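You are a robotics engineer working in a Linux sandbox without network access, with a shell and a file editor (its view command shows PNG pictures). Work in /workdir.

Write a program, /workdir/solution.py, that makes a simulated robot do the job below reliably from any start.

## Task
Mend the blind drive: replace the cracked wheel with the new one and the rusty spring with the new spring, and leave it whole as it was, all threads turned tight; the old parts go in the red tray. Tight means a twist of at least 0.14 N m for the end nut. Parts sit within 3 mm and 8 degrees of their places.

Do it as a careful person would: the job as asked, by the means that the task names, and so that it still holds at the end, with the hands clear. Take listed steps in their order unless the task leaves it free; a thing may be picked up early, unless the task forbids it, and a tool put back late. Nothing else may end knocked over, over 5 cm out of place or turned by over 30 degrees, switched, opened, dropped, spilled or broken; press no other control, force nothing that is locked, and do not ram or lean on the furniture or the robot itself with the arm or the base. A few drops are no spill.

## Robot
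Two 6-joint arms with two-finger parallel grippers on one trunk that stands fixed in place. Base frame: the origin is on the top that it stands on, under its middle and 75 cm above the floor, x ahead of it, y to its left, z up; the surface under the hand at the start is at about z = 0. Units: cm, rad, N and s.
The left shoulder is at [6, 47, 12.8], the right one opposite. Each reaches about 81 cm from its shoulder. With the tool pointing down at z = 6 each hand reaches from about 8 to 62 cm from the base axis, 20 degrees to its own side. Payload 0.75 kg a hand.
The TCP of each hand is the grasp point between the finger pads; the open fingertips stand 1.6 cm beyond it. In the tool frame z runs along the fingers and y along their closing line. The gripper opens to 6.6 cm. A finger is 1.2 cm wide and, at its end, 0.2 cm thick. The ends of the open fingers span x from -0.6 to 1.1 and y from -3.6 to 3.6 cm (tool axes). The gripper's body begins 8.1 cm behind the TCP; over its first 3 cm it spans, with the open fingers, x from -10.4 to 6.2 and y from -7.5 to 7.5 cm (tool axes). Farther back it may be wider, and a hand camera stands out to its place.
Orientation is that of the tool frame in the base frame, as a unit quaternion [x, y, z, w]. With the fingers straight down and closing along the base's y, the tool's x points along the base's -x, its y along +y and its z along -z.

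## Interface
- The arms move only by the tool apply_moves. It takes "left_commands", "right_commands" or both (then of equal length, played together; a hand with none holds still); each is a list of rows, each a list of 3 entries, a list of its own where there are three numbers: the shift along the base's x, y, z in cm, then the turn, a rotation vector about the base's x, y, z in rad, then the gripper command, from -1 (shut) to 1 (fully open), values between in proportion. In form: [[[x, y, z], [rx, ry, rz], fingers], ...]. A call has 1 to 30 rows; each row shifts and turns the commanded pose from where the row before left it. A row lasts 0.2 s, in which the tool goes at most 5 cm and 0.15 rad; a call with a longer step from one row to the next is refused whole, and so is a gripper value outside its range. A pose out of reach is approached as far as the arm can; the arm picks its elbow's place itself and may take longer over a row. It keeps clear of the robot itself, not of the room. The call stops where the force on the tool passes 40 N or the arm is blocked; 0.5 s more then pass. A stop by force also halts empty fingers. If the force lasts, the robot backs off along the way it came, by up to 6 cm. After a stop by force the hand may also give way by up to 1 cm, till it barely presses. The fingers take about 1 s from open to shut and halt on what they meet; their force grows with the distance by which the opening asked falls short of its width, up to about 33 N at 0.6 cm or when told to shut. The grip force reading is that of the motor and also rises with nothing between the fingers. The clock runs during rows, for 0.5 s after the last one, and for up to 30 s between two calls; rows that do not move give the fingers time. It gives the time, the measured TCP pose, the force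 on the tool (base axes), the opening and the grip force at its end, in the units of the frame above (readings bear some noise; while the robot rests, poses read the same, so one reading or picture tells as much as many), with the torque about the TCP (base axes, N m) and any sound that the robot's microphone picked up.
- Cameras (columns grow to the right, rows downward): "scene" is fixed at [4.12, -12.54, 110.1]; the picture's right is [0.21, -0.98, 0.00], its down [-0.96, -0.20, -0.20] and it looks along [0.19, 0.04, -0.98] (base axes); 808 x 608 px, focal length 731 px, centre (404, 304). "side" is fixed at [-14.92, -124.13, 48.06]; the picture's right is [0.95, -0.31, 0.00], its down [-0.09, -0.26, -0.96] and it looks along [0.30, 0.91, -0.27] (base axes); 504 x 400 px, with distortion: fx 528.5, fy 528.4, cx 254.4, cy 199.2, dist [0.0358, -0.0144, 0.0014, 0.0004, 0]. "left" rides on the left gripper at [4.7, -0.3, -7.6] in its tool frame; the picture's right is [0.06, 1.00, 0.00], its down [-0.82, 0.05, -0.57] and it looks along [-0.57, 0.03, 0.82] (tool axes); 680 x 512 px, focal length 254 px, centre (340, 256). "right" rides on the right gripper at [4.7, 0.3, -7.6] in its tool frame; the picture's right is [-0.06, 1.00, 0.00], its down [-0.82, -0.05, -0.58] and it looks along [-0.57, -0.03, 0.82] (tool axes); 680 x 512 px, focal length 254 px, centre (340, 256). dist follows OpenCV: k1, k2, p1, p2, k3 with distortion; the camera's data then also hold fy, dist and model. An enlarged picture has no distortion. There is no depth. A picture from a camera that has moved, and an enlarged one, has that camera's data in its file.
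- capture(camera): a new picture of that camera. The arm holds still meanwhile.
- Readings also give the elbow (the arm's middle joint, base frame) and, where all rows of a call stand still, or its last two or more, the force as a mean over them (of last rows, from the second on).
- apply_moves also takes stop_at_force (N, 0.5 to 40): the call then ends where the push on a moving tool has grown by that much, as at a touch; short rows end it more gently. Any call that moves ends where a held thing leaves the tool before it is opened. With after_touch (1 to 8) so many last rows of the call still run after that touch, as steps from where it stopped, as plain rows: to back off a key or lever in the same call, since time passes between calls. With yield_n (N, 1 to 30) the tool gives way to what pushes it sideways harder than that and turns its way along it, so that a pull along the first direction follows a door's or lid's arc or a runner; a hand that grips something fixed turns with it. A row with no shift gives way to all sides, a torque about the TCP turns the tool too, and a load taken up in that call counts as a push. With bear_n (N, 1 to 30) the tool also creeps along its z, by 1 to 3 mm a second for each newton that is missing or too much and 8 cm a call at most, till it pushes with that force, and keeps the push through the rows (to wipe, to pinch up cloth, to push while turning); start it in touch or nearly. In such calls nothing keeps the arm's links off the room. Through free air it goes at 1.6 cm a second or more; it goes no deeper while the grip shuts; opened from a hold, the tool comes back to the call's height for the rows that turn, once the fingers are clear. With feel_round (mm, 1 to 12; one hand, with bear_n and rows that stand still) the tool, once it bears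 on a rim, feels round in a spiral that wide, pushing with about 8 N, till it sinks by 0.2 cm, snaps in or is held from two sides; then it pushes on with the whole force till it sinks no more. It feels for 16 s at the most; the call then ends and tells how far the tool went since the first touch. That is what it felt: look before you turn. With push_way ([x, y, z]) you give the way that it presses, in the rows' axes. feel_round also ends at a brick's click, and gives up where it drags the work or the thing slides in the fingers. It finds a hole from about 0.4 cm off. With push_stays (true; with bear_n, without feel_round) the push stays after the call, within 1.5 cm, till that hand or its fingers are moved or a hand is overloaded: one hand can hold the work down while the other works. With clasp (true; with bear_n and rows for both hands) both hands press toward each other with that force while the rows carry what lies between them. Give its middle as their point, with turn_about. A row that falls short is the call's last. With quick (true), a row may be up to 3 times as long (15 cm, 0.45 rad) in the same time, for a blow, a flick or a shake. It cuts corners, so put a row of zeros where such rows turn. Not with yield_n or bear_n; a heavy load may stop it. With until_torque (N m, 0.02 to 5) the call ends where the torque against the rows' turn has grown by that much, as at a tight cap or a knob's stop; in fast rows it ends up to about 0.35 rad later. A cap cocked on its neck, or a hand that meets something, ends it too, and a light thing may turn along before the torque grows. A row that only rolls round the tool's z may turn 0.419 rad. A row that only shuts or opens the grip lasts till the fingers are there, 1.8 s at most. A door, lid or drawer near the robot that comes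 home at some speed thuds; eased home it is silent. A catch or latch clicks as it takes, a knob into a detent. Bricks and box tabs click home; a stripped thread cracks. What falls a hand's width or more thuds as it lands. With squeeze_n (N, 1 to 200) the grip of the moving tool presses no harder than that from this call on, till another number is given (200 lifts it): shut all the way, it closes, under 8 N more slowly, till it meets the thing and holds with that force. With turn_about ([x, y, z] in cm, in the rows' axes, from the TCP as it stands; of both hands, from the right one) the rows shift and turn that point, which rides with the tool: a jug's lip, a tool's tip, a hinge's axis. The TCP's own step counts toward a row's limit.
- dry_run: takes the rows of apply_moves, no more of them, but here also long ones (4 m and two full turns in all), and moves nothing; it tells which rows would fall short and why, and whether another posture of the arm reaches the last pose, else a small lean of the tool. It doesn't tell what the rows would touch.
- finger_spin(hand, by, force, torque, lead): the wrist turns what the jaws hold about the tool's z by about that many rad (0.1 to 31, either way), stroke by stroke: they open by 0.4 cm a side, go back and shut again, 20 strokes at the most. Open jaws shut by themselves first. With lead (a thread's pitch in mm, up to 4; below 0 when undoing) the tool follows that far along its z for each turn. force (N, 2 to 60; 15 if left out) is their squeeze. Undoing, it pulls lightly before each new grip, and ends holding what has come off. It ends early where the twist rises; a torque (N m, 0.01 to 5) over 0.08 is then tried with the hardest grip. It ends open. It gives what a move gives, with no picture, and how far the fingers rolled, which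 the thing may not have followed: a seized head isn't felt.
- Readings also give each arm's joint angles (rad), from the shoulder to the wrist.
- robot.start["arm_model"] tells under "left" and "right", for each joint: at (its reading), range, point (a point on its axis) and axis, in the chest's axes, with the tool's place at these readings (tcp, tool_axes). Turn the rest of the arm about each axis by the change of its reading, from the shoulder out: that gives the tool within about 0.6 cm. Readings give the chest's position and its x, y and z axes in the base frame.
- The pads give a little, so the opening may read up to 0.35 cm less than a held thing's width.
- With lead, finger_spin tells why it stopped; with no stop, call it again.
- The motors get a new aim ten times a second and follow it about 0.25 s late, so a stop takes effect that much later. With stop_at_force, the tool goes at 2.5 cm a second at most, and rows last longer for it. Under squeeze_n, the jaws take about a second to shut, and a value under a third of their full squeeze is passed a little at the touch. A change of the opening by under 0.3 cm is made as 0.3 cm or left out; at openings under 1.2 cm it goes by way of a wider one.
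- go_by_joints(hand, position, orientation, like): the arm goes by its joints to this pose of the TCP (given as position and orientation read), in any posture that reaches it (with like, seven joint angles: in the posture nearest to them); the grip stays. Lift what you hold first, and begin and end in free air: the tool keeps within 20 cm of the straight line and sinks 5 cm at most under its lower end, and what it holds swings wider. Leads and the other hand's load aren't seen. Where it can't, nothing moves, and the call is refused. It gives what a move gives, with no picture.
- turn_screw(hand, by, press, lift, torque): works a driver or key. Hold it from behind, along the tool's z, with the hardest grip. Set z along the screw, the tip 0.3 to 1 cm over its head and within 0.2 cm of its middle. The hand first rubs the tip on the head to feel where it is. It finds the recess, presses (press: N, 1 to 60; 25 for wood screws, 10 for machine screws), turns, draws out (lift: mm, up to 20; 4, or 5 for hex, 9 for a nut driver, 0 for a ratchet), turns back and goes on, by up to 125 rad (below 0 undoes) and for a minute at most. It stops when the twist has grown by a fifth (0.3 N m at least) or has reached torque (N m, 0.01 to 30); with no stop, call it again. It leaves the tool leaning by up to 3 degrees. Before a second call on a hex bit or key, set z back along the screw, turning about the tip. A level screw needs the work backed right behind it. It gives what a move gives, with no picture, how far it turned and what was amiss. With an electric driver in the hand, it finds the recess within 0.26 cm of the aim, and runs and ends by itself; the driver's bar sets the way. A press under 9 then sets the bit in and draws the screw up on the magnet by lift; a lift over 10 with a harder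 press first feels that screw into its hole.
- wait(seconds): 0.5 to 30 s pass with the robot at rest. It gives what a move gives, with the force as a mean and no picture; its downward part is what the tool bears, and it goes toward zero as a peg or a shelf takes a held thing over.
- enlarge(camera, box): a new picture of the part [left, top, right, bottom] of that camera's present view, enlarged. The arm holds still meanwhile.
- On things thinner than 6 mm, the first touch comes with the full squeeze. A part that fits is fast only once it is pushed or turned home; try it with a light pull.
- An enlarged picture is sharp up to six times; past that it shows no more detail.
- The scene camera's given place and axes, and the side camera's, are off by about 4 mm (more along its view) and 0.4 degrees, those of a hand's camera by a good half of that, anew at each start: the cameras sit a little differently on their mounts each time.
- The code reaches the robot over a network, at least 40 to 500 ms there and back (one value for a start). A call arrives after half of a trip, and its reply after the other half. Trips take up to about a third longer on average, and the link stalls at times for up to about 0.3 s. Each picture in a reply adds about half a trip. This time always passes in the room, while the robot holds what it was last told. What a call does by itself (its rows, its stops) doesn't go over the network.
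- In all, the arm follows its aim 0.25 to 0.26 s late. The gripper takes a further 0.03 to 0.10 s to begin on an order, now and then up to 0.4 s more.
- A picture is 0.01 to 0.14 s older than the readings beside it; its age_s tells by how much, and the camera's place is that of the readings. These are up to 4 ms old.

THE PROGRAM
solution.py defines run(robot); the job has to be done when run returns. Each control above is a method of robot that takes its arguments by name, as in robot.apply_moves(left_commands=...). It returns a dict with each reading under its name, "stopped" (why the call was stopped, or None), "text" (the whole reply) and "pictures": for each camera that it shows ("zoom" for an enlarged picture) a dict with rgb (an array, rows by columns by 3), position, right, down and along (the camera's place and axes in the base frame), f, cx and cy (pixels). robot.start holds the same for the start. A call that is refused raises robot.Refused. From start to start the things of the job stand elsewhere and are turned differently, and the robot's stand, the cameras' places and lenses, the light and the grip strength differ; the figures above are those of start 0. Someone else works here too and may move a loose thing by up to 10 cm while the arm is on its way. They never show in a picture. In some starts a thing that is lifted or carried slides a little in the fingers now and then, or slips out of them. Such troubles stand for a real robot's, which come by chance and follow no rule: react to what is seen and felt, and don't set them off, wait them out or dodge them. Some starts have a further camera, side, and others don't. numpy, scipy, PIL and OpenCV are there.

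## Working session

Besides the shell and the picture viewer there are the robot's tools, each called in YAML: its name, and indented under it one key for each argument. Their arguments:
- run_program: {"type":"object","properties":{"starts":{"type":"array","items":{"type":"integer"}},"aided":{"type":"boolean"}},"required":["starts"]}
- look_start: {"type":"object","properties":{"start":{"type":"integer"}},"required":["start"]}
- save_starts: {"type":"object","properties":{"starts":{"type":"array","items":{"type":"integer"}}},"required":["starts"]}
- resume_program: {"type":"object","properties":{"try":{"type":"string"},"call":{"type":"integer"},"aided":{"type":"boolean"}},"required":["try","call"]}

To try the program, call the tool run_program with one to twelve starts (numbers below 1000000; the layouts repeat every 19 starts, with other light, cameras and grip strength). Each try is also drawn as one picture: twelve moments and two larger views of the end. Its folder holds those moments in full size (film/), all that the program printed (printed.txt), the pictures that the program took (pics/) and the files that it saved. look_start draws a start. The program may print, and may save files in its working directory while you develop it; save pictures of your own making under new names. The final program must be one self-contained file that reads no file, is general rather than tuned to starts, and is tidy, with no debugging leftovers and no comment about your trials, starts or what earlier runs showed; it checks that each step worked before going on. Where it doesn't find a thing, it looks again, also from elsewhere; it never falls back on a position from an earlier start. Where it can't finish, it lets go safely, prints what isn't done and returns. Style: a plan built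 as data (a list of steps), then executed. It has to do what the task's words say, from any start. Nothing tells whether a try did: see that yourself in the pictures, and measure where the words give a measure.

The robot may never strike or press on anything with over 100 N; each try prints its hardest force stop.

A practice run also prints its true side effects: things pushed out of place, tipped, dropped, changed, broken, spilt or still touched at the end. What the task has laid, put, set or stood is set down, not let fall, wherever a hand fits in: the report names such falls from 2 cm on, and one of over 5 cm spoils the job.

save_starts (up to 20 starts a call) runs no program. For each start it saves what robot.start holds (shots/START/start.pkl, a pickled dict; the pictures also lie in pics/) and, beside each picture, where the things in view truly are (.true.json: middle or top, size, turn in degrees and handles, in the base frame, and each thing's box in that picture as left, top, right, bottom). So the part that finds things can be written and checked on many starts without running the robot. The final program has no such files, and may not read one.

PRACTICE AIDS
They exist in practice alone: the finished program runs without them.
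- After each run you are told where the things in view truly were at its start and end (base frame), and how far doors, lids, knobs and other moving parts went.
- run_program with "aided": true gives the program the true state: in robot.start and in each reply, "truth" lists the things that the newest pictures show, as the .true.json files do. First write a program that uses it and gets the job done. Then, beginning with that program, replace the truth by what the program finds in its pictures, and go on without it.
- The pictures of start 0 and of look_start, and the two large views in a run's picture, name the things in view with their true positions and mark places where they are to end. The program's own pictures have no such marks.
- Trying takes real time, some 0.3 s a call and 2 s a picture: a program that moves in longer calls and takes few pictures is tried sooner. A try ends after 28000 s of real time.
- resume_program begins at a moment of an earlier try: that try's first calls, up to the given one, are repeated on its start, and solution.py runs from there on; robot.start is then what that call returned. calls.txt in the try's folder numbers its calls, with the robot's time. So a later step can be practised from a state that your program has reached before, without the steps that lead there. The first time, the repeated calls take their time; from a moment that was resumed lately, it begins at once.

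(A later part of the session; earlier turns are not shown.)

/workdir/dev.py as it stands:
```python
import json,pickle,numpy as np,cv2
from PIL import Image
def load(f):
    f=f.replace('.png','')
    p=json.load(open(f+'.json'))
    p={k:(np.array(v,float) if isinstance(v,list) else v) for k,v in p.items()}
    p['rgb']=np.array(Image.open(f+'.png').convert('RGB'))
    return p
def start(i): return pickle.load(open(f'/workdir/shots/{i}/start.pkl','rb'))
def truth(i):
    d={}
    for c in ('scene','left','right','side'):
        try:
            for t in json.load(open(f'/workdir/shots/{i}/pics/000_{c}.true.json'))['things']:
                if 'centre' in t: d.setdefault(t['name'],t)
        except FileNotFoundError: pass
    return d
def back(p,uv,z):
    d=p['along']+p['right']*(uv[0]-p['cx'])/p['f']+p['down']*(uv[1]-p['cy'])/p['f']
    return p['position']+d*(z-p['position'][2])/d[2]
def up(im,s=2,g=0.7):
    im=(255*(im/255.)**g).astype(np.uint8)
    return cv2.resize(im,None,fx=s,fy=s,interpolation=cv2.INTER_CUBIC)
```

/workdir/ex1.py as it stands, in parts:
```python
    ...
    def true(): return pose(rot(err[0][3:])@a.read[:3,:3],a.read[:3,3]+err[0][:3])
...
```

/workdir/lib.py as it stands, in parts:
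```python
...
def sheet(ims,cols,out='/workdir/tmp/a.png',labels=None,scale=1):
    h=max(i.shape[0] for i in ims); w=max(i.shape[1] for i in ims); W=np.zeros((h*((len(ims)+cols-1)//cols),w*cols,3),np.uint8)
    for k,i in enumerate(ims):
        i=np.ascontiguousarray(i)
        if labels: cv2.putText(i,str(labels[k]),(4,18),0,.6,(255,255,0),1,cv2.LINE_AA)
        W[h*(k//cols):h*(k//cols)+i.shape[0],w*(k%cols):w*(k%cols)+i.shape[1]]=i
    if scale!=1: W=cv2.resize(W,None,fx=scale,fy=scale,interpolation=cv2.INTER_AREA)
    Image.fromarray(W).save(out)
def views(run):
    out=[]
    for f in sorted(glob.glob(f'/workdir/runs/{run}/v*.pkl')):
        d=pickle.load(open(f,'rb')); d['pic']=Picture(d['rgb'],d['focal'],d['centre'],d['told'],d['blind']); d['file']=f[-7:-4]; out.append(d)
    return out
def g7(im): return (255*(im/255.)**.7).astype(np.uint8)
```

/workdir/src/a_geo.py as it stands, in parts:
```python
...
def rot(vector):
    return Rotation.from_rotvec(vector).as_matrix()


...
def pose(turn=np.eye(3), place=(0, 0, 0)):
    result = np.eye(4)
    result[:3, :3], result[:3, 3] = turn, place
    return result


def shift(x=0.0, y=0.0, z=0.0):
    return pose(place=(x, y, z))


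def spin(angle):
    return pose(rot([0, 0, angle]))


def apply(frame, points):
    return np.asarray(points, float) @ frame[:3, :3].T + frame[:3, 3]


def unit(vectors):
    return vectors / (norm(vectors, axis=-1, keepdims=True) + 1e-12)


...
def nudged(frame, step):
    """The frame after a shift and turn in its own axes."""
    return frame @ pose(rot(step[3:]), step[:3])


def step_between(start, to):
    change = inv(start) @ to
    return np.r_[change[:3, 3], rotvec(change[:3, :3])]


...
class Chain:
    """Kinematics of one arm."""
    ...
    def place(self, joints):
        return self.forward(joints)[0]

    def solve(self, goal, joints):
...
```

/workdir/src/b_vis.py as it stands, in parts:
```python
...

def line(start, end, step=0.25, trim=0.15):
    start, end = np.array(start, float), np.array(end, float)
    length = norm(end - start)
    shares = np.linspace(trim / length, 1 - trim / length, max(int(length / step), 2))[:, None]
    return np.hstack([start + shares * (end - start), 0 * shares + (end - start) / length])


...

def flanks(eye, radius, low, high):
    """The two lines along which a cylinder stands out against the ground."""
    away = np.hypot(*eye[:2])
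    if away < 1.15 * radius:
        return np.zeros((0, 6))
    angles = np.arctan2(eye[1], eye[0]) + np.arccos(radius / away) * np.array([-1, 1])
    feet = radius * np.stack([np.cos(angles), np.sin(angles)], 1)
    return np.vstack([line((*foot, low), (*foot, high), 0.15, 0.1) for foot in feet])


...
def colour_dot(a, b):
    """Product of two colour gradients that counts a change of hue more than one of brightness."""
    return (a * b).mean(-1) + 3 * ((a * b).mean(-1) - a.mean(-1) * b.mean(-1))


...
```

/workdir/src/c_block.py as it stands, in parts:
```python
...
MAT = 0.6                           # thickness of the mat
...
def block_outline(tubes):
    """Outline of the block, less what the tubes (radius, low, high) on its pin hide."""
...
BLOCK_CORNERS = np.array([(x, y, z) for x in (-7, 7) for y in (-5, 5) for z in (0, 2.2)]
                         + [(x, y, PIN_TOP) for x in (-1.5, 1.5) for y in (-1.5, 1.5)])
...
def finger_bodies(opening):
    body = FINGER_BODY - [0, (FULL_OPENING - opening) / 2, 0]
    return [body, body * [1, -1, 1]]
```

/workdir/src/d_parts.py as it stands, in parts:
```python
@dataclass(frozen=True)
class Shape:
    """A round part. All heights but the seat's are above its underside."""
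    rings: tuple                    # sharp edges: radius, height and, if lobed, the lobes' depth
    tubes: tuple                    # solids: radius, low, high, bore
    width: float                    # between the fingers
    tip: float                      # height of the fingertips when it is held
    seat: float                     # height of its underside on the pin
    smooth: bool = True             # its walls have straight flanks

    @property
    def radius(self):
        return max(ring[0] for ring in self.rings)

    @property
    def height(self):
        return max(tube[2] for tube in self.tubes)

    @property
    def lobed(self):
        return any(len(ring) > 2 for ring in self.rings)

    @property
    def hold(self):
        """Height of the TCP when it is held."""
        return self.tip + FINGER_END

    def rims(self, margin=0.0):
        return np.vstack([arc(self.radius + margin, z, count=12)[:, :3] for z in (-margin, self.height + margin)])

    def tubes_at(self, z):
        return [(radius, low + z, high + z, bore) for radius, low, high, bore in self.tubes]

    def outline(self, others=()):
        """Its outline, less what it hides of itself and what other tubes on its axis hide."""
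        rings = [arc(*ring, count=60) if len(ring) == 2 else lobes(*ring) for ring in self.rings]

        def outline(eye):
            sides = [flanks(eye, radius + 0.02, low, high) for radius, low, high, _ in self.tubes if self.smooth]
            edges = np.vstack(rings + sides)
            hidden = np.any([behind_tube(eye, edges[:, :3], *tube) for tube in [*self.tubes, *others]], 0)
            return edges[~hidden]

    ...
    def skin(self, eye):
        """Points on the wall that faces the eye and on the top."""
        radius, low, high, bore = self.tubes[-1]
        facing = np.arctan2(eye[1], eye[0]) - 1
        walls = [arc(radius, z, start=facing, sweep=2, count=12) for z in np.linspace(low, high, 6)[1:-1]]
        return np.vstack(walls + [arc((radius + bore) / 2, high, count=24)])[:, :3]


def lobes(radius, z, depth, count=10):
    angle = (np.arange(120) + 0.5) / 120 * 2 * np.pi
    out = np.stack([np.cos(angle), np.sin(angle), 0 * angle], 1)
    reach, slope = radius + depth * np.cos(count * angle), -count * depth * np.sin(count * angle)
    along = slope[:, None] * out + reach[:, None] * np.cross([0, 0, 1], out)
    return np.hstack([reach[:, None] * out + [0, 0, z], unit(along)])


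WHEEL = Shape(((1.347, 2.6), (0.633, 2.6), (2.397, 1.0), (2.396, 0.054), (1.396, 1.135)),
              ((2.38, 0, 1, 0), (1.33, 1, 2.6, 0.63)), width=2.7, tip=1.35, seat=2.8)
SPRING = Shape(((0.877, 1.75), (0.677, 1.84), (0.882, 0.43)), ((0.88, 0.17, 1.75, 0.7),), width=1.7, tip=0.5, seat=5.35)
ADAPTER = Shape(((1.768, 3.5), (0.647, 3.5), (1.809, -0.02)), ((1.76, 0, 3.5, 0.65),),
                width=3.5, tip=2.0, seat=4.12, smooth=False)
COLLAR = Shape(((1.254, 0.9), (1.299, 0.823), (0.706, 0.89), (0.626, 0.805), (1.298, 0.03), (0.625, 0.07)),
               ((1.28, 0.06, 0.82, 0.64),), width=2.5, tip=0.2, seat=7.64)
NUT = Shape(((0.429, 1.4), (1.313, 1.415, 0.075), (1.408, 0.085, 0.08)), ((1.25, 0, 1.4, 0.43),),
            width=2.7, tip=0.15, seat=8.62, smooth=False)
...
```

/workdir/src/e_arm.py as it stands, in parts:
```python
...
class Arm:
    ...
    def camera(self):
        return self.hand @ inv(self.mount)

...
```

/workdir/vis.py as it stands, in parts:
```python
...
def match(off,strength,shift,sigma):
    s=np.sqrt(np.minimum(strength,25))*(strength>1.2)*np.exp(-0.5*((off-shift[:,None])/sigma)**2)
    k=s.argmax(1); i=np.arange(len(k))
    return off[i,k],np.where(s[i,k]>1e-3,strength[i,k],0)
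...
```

View /workdir/tmp/a.png

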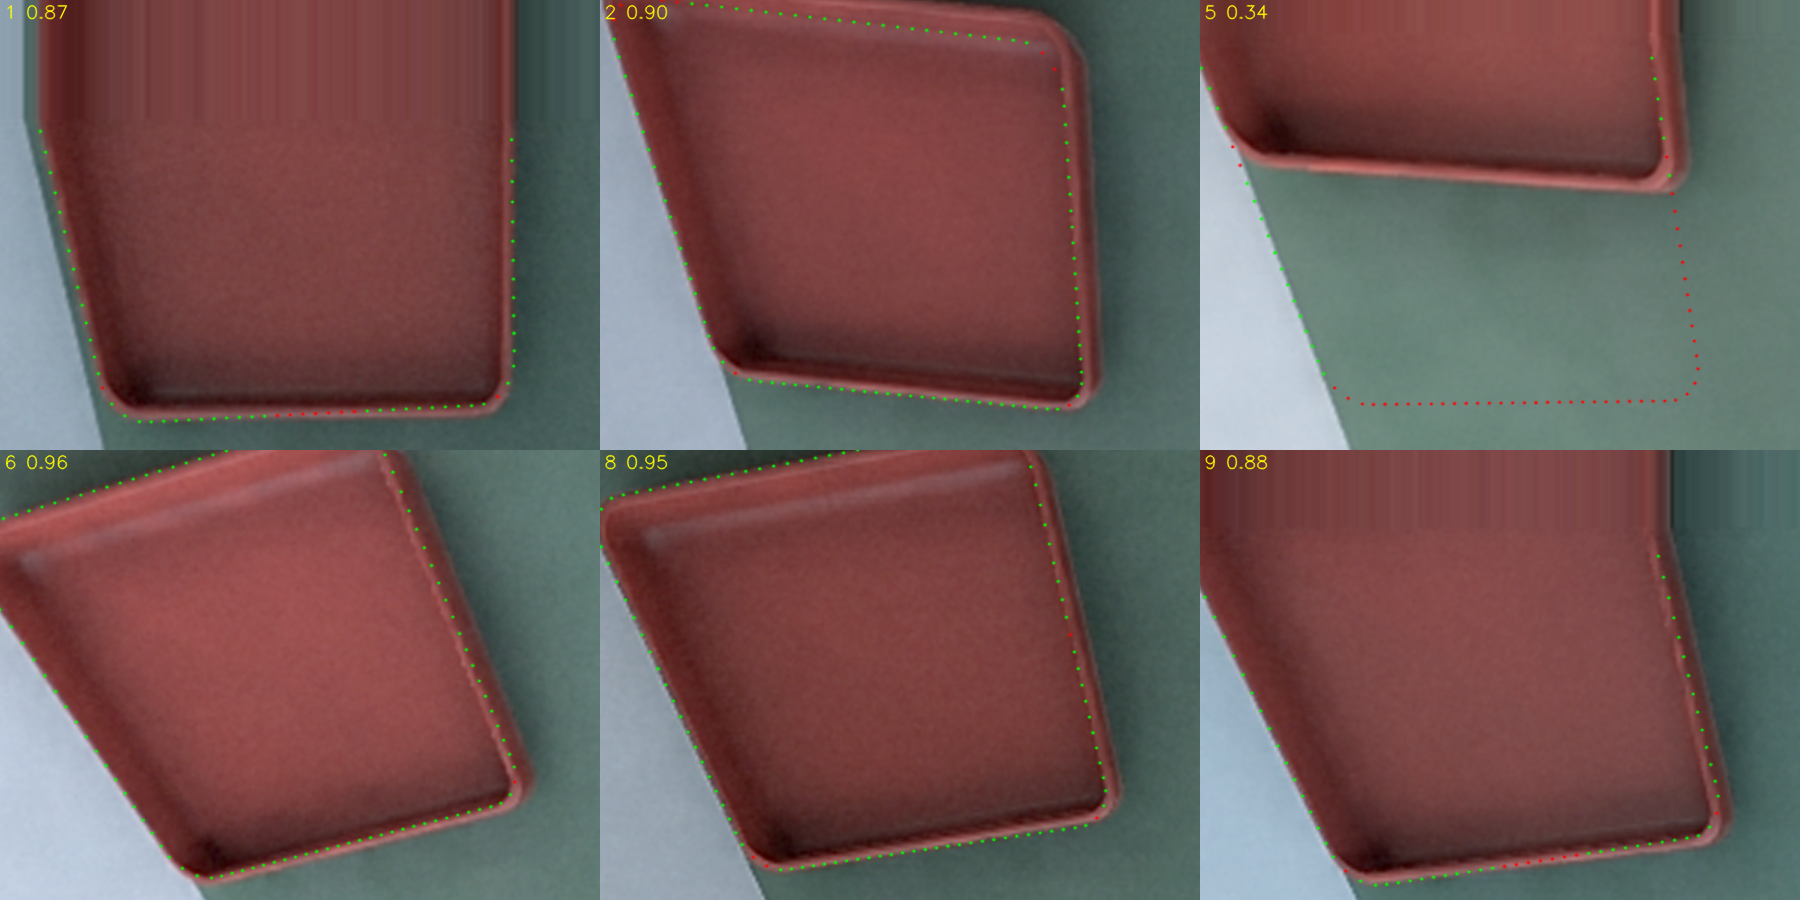

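```bash
cd /workdir && cp -r src old/src_v1 && python3 - <<'EOF'
s=open('src/b_vis.py').read()
head=s[:s.index('@dataclass\nclass Fit:')]
head=head.replace('''def flanks(''','''def lobes(radius, z, depth, count=10):
    angle = (np.arange(120) + 0.5) / 120 * 2 * np.pi
    out = np.stack([np.cos(angle), np.sin(angle), 0 * angle], 1)
    reach, slope = radius + depth * np.cos(count * angle), -count * depth * np.sin(count * angle)
    along = slope[:, None] * out + reach[:, None] * np.cross([0, 0, 1], out)
    return np.hstack([reach[:, None] * out + [0, 0, z], unit(along)])


def flanks(''')
body='''@dataclass
class Fit:
    pose: np.ndarray
    support: float = 0.0            # share of the outline that lies on edges
    count: int = 0                  # its points that do
    weight: np.ndarray = None       # information on the pose, in the thing's axes


class Picture:
    """An image with its camera's pose. Blind are the bodies, given by their corners, that block the view."""

    def __init__(self, rgb, focal, centre, camera, blind=()):
        self.rgb, self.focal, self.centre, self.camera = rgb, focal, np.array(centre, float), camera
        self.size = np.array(rgb.shape[1::-1])
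        self.tone = cv2.GaussianBlur(np.sqrt(rgb.astype(np.float32) + 4) * 16, (0, 0), 0.7)
        self.blind, self.open = list(blind), np.ones(rgb.shape[:2], np.uint8)
        for body in blind:
            cv2.fillConvexPoly(self.open, cv2.convexHull(self.project(body).astype(np.int32)), 0)

    @classmethod
    def of(cls, shot):
        axes = Rotation.from_matrix(np.array([shot['right'], shot['down'], shot['along']]).T).as_matrix()
        return cls(shot['rgb'], float(shot['f']), (shot['cx'] - 0.5, shot['cy'] - 0.5), pose(axes, shot['position']))

    def without(self, *bodies):
        return Picture(self.rgb, self.focal, self.centre, self.camera, [*self.blind, *bodies])

    def coarser(self, detail, place):
        """The picture shrunk to about so many pixels a cm at a place."""
        factor = self.focal / norm(place - self.camera[:3, 3]) / detail
        if factor < 1.2:
            return self
        rgb = cv2.resize(self.rgb, None, fx=1 / factor, fy=1 / factor, interpolation=cv2.INTER_AREA)
        return Picture(rgb, self.focal / factor, (self.centre + 0.5) / factor - 0.5, self.camera, self.blind)

    def project(self, points):
        seen = (points - self.camera[:3, 3]) @ self.camera[:3, :3]
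        return self.centre + self.focal * seen[..., :2] / np.maximum(seen[..., 2:], 0.1)

    def sample(self, image, pixels):
        grid = pixels.astype(np.float32).reshape(len(pixels), -1, 2)
        values = cv2.remap(image, grid[..., 0], grid[..., 1], cv2.INTER_LINEAR, borderMode=cv2.BORDER_REPLICATE)
        return values.reshape(pixels.shape[:-1] + image.shape[2:])

    def shows(self, pixels):
        inside = ((pixels > 3) & (pixels < self.size - 4)).all(-1)
        return inside & (self.sample(self.open, pixels) > 0)

    def colours(self, points):
        """The colours at points, and which of these are in view."""
        pixels = self.project(points)
        return self.sample(self.rgb, pixels).astype(np.float32), self.shows(pixels)

    def eye(self, frame):
        return apply(inv(frame), self.camera[:3, 3])

    def trace(self, outline, frame):
        """Points of an outline that are in view, with their pixels and the edge normals there."""
        edges = outline(self.eye(frame))
        points = apply(frame, edges[:, :3])
        pixels = self.project(points)
        along = unit(self.project(points + 1e-3 * edges[:, 3:] @ frame[:3, :3].T) - pixels)
        seen = self.shows(pixels) if len(edges) else np.zeros(0, bool)
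        return edges[seen, :3], pixels[seen], along[seen, ::-1] * [-1, 1]

    def edges_across(self, pixels, normals, reach):
        """Offsets and strengths of the edges met along each normal."""
        steps, sideways = np.arange(-reach - 2, reach + 3.0), np.arange(-2, 3.0)
        grid = (pixels[:, None, None] + steps[:, None, None] * normals[:, None, None]
                + sideways[:, None] * (normals[:, ::-1] * [1, -1])[:, None, None])
        profile = self.sample(self.tone, grid).mean(2)
        slope = (profile[:, 2:] - profile[:, :-2]) / 2
        strength = np.sqrt(np.maximum(colour_dot(slope, slope), 0))
        before, here, after = strength[:, :-2], strength[:, 1:-1], strength[:, 2:]
        peak = (here > before) & (here >= after) & (here > 1.2)
        offset = steps[2:-2] + 0.5 * (before - after) / np.minimum(before - 2 * here + after, -1e-6)
        return offset * peak, here * peak

    def fit(self, outline, guess, reaches, spread):
        """Pull an outline onto the edges, searching less far (in pixels) in each round."""
        frame, prior = guess, np.diag(1 / np.array(spread, float) ** 2)
        for reach in reaches:
            points, pixels, normals = self.trace(outline, frame)
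            if len(points) < FEWEST_POINTS:
                return Fit(frame)
            offsets, strengths = self.edges_across(pixels, normals, reach + 1)
            view = inv(self.camera) @ frame
            seen = apply(view, points)
            pull = np.c_[normals, -(normals * seen[:, :2]).sum(1) / seen[:, 2]] * self.focal / seen[:, 2:]
            pull = pull @ view[:3, :3]
            slope = np.hstack([pull, np.cross(points, pull)])
            rows, step = np.arange(len(points)), np.zeros(6)
            for sigma in np.maximum(reach * np.array([0.7, 0.6, 0.5, 0.4, 0.35, 0.3]), 0.8):
                near = np.exp(-0.5 * ((offsets - (slope @ step)[:, None]) / sigma) ** 2)
                best = (np.sqrt(np.minimum(strengths, 25)) * near).argmax(1)
                offset, strength = offsets[rows, best], strengths[rows, best]
                miss = offset - slope @ step
                trust = strength / (strength + 3) / (1 + (miss / (0.6 * sigma)) ** 2) / max(sigma, 1) ** 2 / 2
                weight = slope.T @ (slope * trust[:, None]) + prior
                step = np.linalg.solve(weight, slope.T @ (trust * offset) + prior @ step_between(frame, guess))
            frame = nudged(frame, step)
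        good = (strength > 1.5) & (abs(offset - slope @ step) < 1.0)
        return Fit(frame, good.mean(), good.sum(), weight)

    def edge_field(self):
        """Edge direction at each pixel as a doubled-angle vector, so that the contrast's sign drops out."""
        gx, gy = (cv2.Sobel(self.tone, cv2.CV_32F, *order) / 8 for order in ((1, 0), (0, 1)))
        xx, yy, xy = colour_dot(gx, gx), colour_dot(gy, gy), colour_dot(gx, gy)
        return cv2.GaussianBlur(np.dstack([xx - yy, 2 * xy]) * (self.open / (xx + yy + 9))[..., None], (0, 0), 1.2)

    def slide(self, outline, guesses, reach):
        """Slide each guess in its own plane, by about reach cm at most; the best matches come first."""
        field, matches = self.edge_field(), []
        for frame in guesses:
            points, pixels, normals = self.trace(outline, frame)
            if len(points) < FEWEST_POINTS:
                continue
            view = inv(self.camera) @ frame
            middle = apply(view, points.mean(0))
            span = int(reach * self.focal / max(middle[2], 5)) + 1
            corner = np.floor(pixels.min(0)).astype(int)
            cells = np.round(pixels - corner).astype(int)
            stencil = np.zeros((*(cells.max(0)[::-1] + 1), 2), np.float32)
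            doubled = np.c_[normals[:, 0] ** 2 - normals[:, 1] ** 2, 2 * normals.prod(1)]
            np.add.at(stencil, (cells[:, 1], cells[:, 0]), doubled)
            window = cv2.warpAffine(field, np.float32([[1, 0, span - corner[0]], [0, 1, span - corner[1]]]),
                                    (stencil.shape[1] + 2 * span, stencil.shape[0] + 2 * span))
            scores = cv2.matchTemplate(window, stencil, cv2.TM_CCORR)
            row, column = np.unravel_index(scores.argmax(), scores.shape)
            ray = middle + np.array([column - span, row - span, 0]) * middle[2] / self.focal
            moved = ray * (view[:3, 2] @ middle) / (view[:3, 2] @ ray) - middle
            matches.append((scores.max(), self.camera @ shift(*moved) @ view))
        return [frame for _, frame in sorted(matches, key=lambda match: -match[0])]

    def search(self, outline, guesses, reach, spread, count):
        """The best fits of an outline within reach of the guesses, the best first."""
        starts = self.slide(outline, guesses, reach)[:count]
        return sorted((self.fit(outline, start, (6, 4, 3, 2), spread) for start in starts), key=lambda fit: -fit.count)

    def lock(self, outline, guesses, reach, spread, details):
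        """The best fit, found at the first of two details (pixels a cm) and refined at the second."""
        coarse, fine = (self.coarser(detail, guesses[0][:3, 3]) for detail in details)
        fits = coarse.search(outline, guesses, reach, spread, 5)
        return fine.fit(outline, fits[0].pose, (5, 4, 3, 2), spread) if fits else Fit(guesses[0])
'''
head=head.replace("def line(","FEWEST_POINTS = 25\n\n\ndef line(",1)
open('src/b_vis.py','w').write(head+body)
s=open('src/d_parts.py').read()
i=s.index('def lobes'); j=s.index('WHEEL =')
s=s[:i]+s[j:]
s=s.replace("((0.877, 1.75), (0.677, 1.84), (0.882, 0.43)), ((0.88, 0.17, 1.75, 0.7),)","((0.877, 1.58), (0.677, 1.67), (0.882, 0.26)), ((0.88, 0.1, 1.6, 0.7),)")
open('src/d_parts.py','w').write(s)
s=open('lib.py').read()
s=s.replace("d['pic']=Picture(d['rgb'],d['focal'],d['centre'],d['told'],d['blind'])","d['pic']=Picture(d['rgb'],d['focal'],d['centre'],d['camera'],[apply(d['camera'],b) for b in d['blind']] if 'told' in d else d['blind'])")
open('lib.py','w').write(s)
EOF
cat > tmp/s1.py <<'EOF'
import sys,time; sys.path.insert(0,'/workdir')
from lib import *
def tr(i,name): return [x for c in('scene','left','right','side') for x in json.load(open(f'shots/{i}/pics/000_{c}.true.json'))['things'] if x['name']==name and 'centre' in x][0]
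stack=[t for s in(WHEEL,ADAPTER,COLLAR,NUT) for t in s.tubes_at(s.seat)]
out=block_outline(stack)
for i in range(19):
    pic=Picture.of(start(i)['pictures']['scene']); t0=time.time()
    sp=14; G=[shift(x,y,MAT)@spin(a) for x in np.arange(16,46,sp) for y in np.arange(-35,40,sp) for a in np.arange(48)*np.pi/24]
    F=pic.search(out,G,sp*.6,(2,2,.3,.01,.01,.1),20); b=tr(i,'blind bracket block')
    def e(f): return (f.pose[:2,3]-b['centre'][:2]).round(1),round((np.degrees(np.arctan2(f.pose[1,0],f.pose[0,0]))-b['yaw']+180)%360-180)
    wrong=[f for f in F if abs(e(f)[1])>10 or norm(e(f)[0])>2.5]
    print(i,'%.1fs'%(time.time()-t0),'%.2f %d'%(F[0].support,F[0].count),*e(F[0]),'| wrong',*(('%.2f %d'%(wrong[0].support,wrong[0].count),*e(wrong[0])) if wrong else ()))
EOF
python3 tmp/s1.py
```

```text
0 3.0s 0.90 382 [-0.8  0.7] 0 | wrong 0.80 338 [-0.8  0.7] 180
1 3.3s 0.93 398 [-0.4 -0.6] 0 | wrong 0.77 329 [-0.4 -0.6] -180
2 3.8s 0.88 373 [-0.1 -0.5] 0 | wrong 0.68 283 [-0.1 -0.5] -179
3 3.3s 0.93 433 [-0.5  0.2] -1 | wrong 0.73 332 [-0.5  0.2] 179
4 2.8s 0.88 392 [-0.8 -0. ] -1 | wrong 0.69 302 [-0.7 -0. ] 179
5 3.6s 0.94 401 [0.4 0.5] -1 | wrong 0.74 324 [0.3 0.4] 179
6 2.9s 0.92 358 [-0.1 -0.1] -1 | wrong 0.73 289 [-0.1 -0. ] 180
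7 2.9s 0.85 361 [-0.6 -0.3] 0 | wrong 0.72 296 [-0.6 -0.3] -180
8 3.5s 0.97 412 [-0.2 -0.2] 0 | wrong 0.85 359 [-0.2 -0.2] -180
9 2.9s 0.78 324 [-0.1  1.2] 0 | wrong 0.69 290 [-0.   1.2] 180
10 3.6s 0.96 384 [-0.2  0.1] 0 | wrong 0.87 337 [-0.3  0.1] 180
11 3.9s 0.90 365 [0.6 0.2] 0 | wrong 0.68 280 [0.7 0.2] -180
12 3.7s 0.88 392 [-0.1 -0. ] 0 | wrong 0.68 298 [-0.1 -0. ] 180
13 3.9s 0.91 384 [ 0.3 -0.3] 1 | wrong 0.70 292 [ 0.3 -0.3] -179
14 2.9s 0.91 397 [-0.2 -0.8] -1 | wrong 0.67 293 [-0.2 -0.8] 179
15 3.2s 0.91 420 [-0.3  0.7] 0 | wrong 0.69 315 [-0.2  0.7] -180
16 3.7s 0.85 359 [ 0.4 -0. ] 0 | wrong 0.72 304 [ 0.4 -0. ] 180
17 3.7s 0.94 408 [ 0.5 -1. ] 0 | wrong 0.73 320 [ 0.6 -1. ] 180
18 3.9s 0.96 408 [-0.6 -0.2] 0 | wrong 0.77 327 [-0.6 -0.2] -180
```

```bash
cd /workdir && python3 - <<'EOF'
s=open('src/b_vis.py').read()
s=s.replace('''    """An image with its camera's pose. Blind are the bodies, given by their corners, that block the view."""

    def __init__(self, rgb, focal, centre, camera, blind=()):''','''    """An image with its camera's pose and a mask of the pixels that are open to view."""

    def __init__(self, rgb, focal, centre, camera, mask=None):''')
s=s.replace('''        self.blind, self.open = list(blind), np.ones(rgb.shape[:2], np.uint8)
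        for body in blind:
            cv2.fillConvexPoly(self.open, cv2.convexHull(self.project(body).astype(np.int32)), 0)
''','''        self.open = np.ones(rgb.shape[:2], np.uint8) if mask is None else mask
''')
s=s.replace('''        return Picture(self.rgb, self.focal, self.centre, self.camera, [*self.blind, *bodies])
''','''        """The picture less what these bodies, given by their corners, cover."""
        mask = self.open.copy()
        for body in bodies:
            cv2.fillConvexPoly(mask, cv2.convexHull(self.project(body).astype(np.int32)), 0)
        return Picture(self.rgb, self.focal, self.centre, self.camera, mask)
''')
s=s.replace('''        rgb = cv2.resize(self.rgb, None, fx=1 / factor, fy=1 / factor, interpolation=cv2.INTER_AREA)
        return Picture(rgb, self.focal / factor, (self.centre + 0.5) / factor - 0.5, self.camera, self.blind)
''','''        rgb, mask = (cv2.resize(image, None, fx=1 / factor, fy=1 / factor, interpolation=cv2.INTER_AREA)
                     for image in (self.rgb, self.open))
        return Picture(rgb, self.focal / factor, (self.centre + 0.5) / factor - 0.5, self.camera, mask)
''')
open('src/b_vis.py','w').write(s)
s=open('lib.py').read()
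s=s.replace("d['pic']=Picture(d['rgb'],d['focal'],d['centre'],d['camera'],[apply(d['camera'],b) for b in d['blind']] if 'told' in d else d['blind'])","d['pic']=Picture(d['rgb'],d['focal'],d['centre'],d['camera']).without(*[apply(d['camera'],b) for b in d['blind']]) if 'told' in d else Picture(d['rgb'],d['focal'],d['centre'],d['camera'],d['open'])")
s+='''
def tr(i,name): return [x for c in('scene','left','right','side') for x in json.load(open(f'/workdir/shots/{i}/pics/000_{c}.true.json'))['things'] if x['name']==name and 'centre' in x][0]
def trT(i,name):
    t=tr(i,name); return shift(*t['centre'][:2],t['foot_top_z'][0])@spin(np.radians(t['yaw']))
'''
open('lib.py','w').write(s)
EOF
cat > tmp/s2.py <<'EOF'
import sys,time; sys.path.insert(0,'/workdir')
from lib import *
CELL=.4
GRID=np.stack(np.meshgrid(np.arange(6,50,CELL),np.arange(-48,52,CELL),[0.],indexing='ij'),-1)[:,:,0]
def find_tray(pic):
    c,seen=pic.colours(GRID+[0,0,MAT+1.8])
    votes=np.where(c[...,0]>1.35*c[...,1:].max(-1),1,-1).astype(np.float32)*seen
    o=np.stack(np.meshgrid(*[np.arange(-21,22)*CELL]*2,[0.],indexing='ij'),-1)[:,:,0]
    best=(0,)
    for yaw in np.arange(60)*np.pi/60:
        st=np.clip(((6.5,5)-abs(o@rot([0,0,yaw]))[...,:2]).min(-1)/CELL+.5,0,1).astype(np.float32)
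        sc=cv2.filter2D(votes,-1,st,borderType=cv2.BORDER_CONSTANT)/st.sum(); k=np.unravel_index(sc.argmax(),sc.shape)
        if sc[k]>best[0]: best=(sc[k],GRID[k],yaw)
    return best
def room(pic,th=.2):
    c,seen=pic.colours(GRID+[0,0,MAT])
    tone=cv2.GaussianBlur(np.log(c+15),(0,0),.6)
    rough=cv2.morphologyEx(tone,cv2.MORPH_GRADIENT,np.ones((3,3))).max(-1)
    return c,rough,cv2.distanceTransform((seen&(rough<th)).astype(np.uint8),cv2.DIST_L2,5)*CELL
def warm(pic,sh,P):
    c,seen=pic.colours(apply(P,sh.skin(pic.eye(P)))); r,g,b=c[seen].mean(0); return (r-b)/(r+b),(2*g-r-b)/(2*g+r+b),np.percentile(c[seen].mean(1),80)
ims=[]
for i in range(19):
    s=start(i); pic=Picture.of(s['pictures']['scene']); t=tr(i,'red tray'); t0=time.time()
    b=find_tray(pic); print(i,'tray %.2f'%b[0],(b[1][:2]-t['centre'][:2]).round(1),round((np.degrees(b[2])-t['yaw']+90)%180-90),end=' ')
    p=Picture.of(s['pictures']['right']); H=Chain(s,'right').tool; b=find_tray(p.without(*[apply(H,x) for x in finger_bodies(6.6)]))
    if b[0]>0: print('hand %.2f'%b[0],(b[1][:2]-t['centre'][:2]).round(1),round((np.degrees(b[2])-t['yaw']+90)%180-90),end='')
    print()
    c,rough,R=room(pic); im=g7(c); im[rough>.2]=(255,0,255); im[...,0]=np.where(R>4.4,200,im[...,0]); ims.append(cv2.resize(im[::-1,::-1],None,fx=2,fy=2,interpolation=0))
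    B=trT(i,'blind bracket block'); q=pic.without(apply(B,BLOCK_CORNERS*1.05))
    for n,sh in(('new wheel',WHEEL),('new spring',SPRING)):
        G=[shift(x,y,MAT) for x in np.arange(9,45,5) for y in np.arange(-42,48,5)]
        F=q.search(sh.outline(),G,3,(1,1,.3,.03,.03,.001),30); t=tr(i,n)
        good=[f for f in F if norm(f.pose[:2,3]-t['centre'][:2])<2]; bad=[f for f in F if norm(f.pose[:2,3]-t['centre'][:2])>=2 and f.count]
        print('    ',n,*['%.2f %d'%(f.support,f.count)+' w%.2f g%.2f v%d'%warm(q,sh,f.pose) for f in good[:1]],'| bad',*['%.2f %d'%(f.support,f.count)+' w%.2f g%.2f v%d'%warm(q,sh,f.pose)+str(f.pose[:2,3].round()) for f in bad[:2]],'%.1fs'%(time.time()-t0))
sheet(ims,4,labels=list(range(19)))
EOF
python3 tmp/s2.py
```

```text
0 tray 0.97 [-0.8  0.7] 0 hand 0.00 [22.4 47.1] 78
     new wheel 0.57 160 w-0.08 g0.00 v158 | bad 0.56 157 w-0.08 g0.00 v142[12. 20.] 0.45 125 w-0.13 g0.00 v53[46. 47.] 0.7s
     new spring 0.65 113 w-0.11 g0.04 v92 | bad 0.74 128 w-0.07 g0.02 v187[15. 34.] 0.64 111 w-0.11 g0.06 v141[15. 27.] 1.0s
1 tray 0.98 [-0.2 -0.5] -1 hand 0.63 [-0.2  1.5] -1
     new wheel 0.85 238 w-0.10 g0.00 v164 | bad 0.40 112 w-0.11 g0.03 v142[18. 43.] 0.38 108 w-0.11 g0.03 v142[18. 43.] 0.7s
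     new spring 0.82 143 w-0.12 g0.02 v120 | bad 0.63 109 w-0.10 g0.02 v147[18. 44.] 0.61 107 w-0.13 g0.06 v110[18. 41.] 1.0s
2 tray 0.99 [ 0.  -0.7] 0 hand 0.94 [-1.6  1.7] -6
     new wheel 0.86 240 w-0.12 g0.00 v184 | bad 0.43 121 w-0.12 g0.02 v120[23. 36.] 0.43 120 w-0.18 g0.01 v44[ 45. -13.] 0.7s
     new spring 0.90 156 w-0.10 g0.02 v184 | bad 0.57 100 w-0.12 g0.03 v187[21. 44.] 0.56 98 w-0.15 g0.06 v74[20. 36.] 1.1s
3 tray 0.98 [-0.6  0.3] 0 hand 0.09 [-1.   1.9] -6
     new wheel 0.83 234 w-0.10 g0.01 v162 | bad 0.50 140 w-0.12 g0.01 v33[39. 16.] 0.49 138 w-0.12 g0.01 v33[39. 16.] 0.7s
     new spring 0.82 142 w-0.11 g0.02 v158 | bad 0.69 120 w-0.14 g0.00 v131[35. 43.] 0.68 118 w-0.14 g0.00 v131[35. 43.] 1.0s
4 tray 0.97 [-0.9  0.1] 0 hand 0.09 [-0.9  0.1] -3
     new wheel 0.79 224 w-0.10 g-0.00 v163 | bad 0.54 152 w-0.17 g-0.01 v34[45. 21.] 0.53 149 w-0.17 g-0.01 v34[45. 21.] 0.7s
     new spring 0.85 148 w-0.11 g0.01 v118 | bad 0.74 129 w-0.09 g0.01 v169[20. 37.] 0.74 129 w-0.09 g0.01 v169[20. 37.] 1.0s
5 tray 0.66 [0.1 0.8] -1 hand 0.28 [-3.5  2.4] -7
     new wheel 0.89 248 w-0.10 g0.02 v165 | bad 0.46 128 w-0.10 g0.04 v148[15. 29.] 0.45 125 w-0.15 g0.02 v47[42. 29.] 0.7s
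     new spring 0.85 148 w-0.09 g0.03 v128 | bad 0.76 133 w-0.09 g0.04 v167[15. 30.] 0.76 133 w-0.09 g0.04 v167[15. 30.] 1.0s
6 tray 0.99 [-0.3  0.2] 2 hand 0.99 [ 2.1 -1.8] 5
     new wheel 0.91 246 w-0.10 g0.01 v182 | bad 0.44 118 w0.42 g-0.24 v40[ 30. -18.] 0.37 100 w-0.12 g0.01 v40[50. 28.] 0.7s
     new spring | bad 0.71 123 w-0.10 g0.04 v130[16. 31.] 0.70 122 w-0.10 g0.04 v130[16. 31.] 1.0s
7 tray 0.98 [-0.7 -0.1] -1 hand 0.42 [-1.5  0.7] -1
     new wheel 0.79 222 w-0.10 g0.01 v162 | bad 0.44 122 w-0.12 g0.04 v111[19. 42.] 0.42 119 w-0.15 g0.01 v22[47. -4.] 0.7s
     new spring 0.82 142 w-0.10 g0.03 v149 | bad 0.71 123 w-0.11 g0.04 v142[19. 39.] 0.68 119 w-0.10 g0.04 v155[19. 42.] 1.0s
8 tray 0.98 [ 0.  -0.3] 1 hand 0.97 [ 2.4 -1.1] 1
     new wheel 0.86 243 w-0.11 g0.02 v173 | bad 0.37 104 w-0.15 g0.08 v63[36. 26.] 0.37 104 w-0.15 g0.08 v63[36. 26.] 0.7s
     new spring 0.72 125 w-0.12 g0.02 v143 | bad 0.71 123 w-0.10 g0.04 v168[17. 40.] 0.71 123 w-0.10 g0.04 v168[17. 40.] 1.0s
9 tray 0.99 [-0.1  1.1] 1 hand 0.77 [ 1.1 -0.9] 1
     new wheel 0.75 211 w-0.06 g0.01 v155 | bad 0.51 142 w-0.09 g0.04 v28[ 44. -20.] 0.45 127 w0.32 g-0.17 v34[ 29. -26.] 0.7s
     new spring 0.87 152 w-0.10 g0.03 v163 | bad 0.78 136 w-0.09 g0.04 v130[19. 41.] 0.77 133 w-0.09 g0.04 v127[19. 41.] 1.0s
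10 tray 0.99 [0.  0.1] -2 hand 0.93 [-0.4 -0.7] 1
     new wheel 0.90 240 w-0.06 g0.01 v170 | bad 0.52 140 w-0.09 g0.01 v88[12. 26.] 0.52 139 w-0.09 g0.01 v89[12. 26.] 0.7s
     new spring 0.80 139 w-0.08 g0.02 v144 | bad 0.72 126 w-0.06 g0.01 v179[16. 22.] 0.61 107 w-0.07 g0.01 v174[17. 22.] 1.1s
11 tray 0.78 [0.3 0.5] -1 hand 0.84 [-0.9  0.9] -4
     new wheel 0.54 152 w-0.09 g0.01 v149 | bad 0.51 139 w-0.15 g0.06 v70[46. 32.] 0.43 119 w-0.15 g0.01 v32[42. 41.] 0.7s
     new spring 0.75 130 w-0.11 g0.02 v128 | bad 0.71 124 w-0.10 g0.03 v167[20. 38.] 0.69 120 w-0.10 g0.03 v167[20. 38.] 1.1s
12 tray 0.98 [-0.2 -0. ] -1 hand 0.29 [-0.6  0.8] -1
     new wheel 0.90 252 w-0.07 g0.01 v180 | bad 0.44 122 w-0.10 g0.07 v101[16. 29.] 0.42 118 w-0.06 g0.03 v30[ 44. -20.] 0.7s
     new spring 0.73 127 w-0.07 g0.03 v149 | bad 0.64 111 w-0.07 g0.03 v195[16. 36.] 0.63 110 w-0.07 g0.03 v195[16. 36.] 1.1s
13 tray 0.98 [ 0.2 -0.1] 1 hand 0.22 [ 0.6 -1.3] -2
     new wheel 0.84 236 w-0.08 g0.01 v184 | bad 0.39 109 w-0.10 g0.04 v21[44. 35.] 0.39 107 w-0.10 g0.04 v21[44. 35.] 0.7s
     new spring 0.79 138 w-0.08 g0.03 v135 | bad 0.68 118 w-0.07 g0.03 v185[16. 37.] 0.67 117 w-0.07 g0.04 v184[16. 37.] 1.0s
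14 tray 0.98 [-0.6 -0.9] 0 hand 0.88 [ 0.6 -0.9] 3
     new wheel 0.86 242 w-0.12 g0.01 v169 | bad 0.47 132 w-0.16 g0.01 v39[ 43. -39.] 0.43 120 w0.38 g-0.22 v48[ 26. -23.] 0.7s
     new spring 0.82 143 w-0.10 g0.03 v168 | bad 0.71 123 w-0.15 g0.01 v75[46. 19.] 0.70 121 w-0.13 g0.05 v143[13. 33.] 1.0s
15 tray 0.99 [-0.4  0.7] 1 hand 0.33 [ 1.2 -1.3] 1
     new wheel 0.73 205 w-0.08 g0.00 v186 | bad 0.44 122 w-0.14 g-0.00 v46[ 45. -24.] 0.42 118 w-0.12 g0.01 v24[ 40. -24.] 0.7s
     new spring 0.50 87 w-0.15 g0.07 v56 | bad 0.69 120 w-0.14 g0.00 v44[44. 22.] 0.66 115 w-0.13 g0.00 v47[39. 18.] 1.0s
16 tray 0.00 [ 27.3 -20.5] 86 hand 0.36 [-0.3  2.3] -1
     new wheel 0.92 257 w-0.09 g0.01 v150 | bad 0.45 127 w-0.16 g0.02 v13[40.  0.] 0.36 101 w-0.15 g0.04 v36[43. 32.] 0.7s
     new spring 0.80 139 w-0.10 g0.02 v100 | bad 0.59 102 w-0.14 g0.01 v17[46.  6.] 0.58 101 w-0.07 g0.02 v148[17. 34.] 1.1s
17 tray 0.99 [ 0.3 -1. ] -1 hand 0.99 [1.5 0.2] -1
     new wheel 0.86 241 w-0.12 g0.01 v155 | bad 0.53 149 w-0.19 g-0.00 v33[45. 40.] 0.47 133 w-0.14 g0.03 v19[37. -5.] 0.7s
     new spring 0.78 135 w-0.13 g0.03 v104 | bad 0.62 108 w-0.19 g0.01 v34[ 47. -10.] 0.61 106 w-0.19 g0.02 v34[ 47. -10.] 1.0s
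18 tray 0.99 [-0.7 -0. ] 0 hand 0.70 [-0.7 -0.8] 0
     new wheel 0.57 161 w-0.09 g0.01 v141 | bad 0.49 138 w-0.14 g0.04 v26[46. 41.] 0.45 126 w-0.12 g0.02 v31[ 45. -19.] 0.7s
     new spring 0.76 133 w-0.12 g0.04 v100 | bad 0.67 116 w0.37 g-0.22 v61[ 30. -15.] 0.62 108 w0.38 g-0.23 v61[ 30. -15.] 1.1s
```

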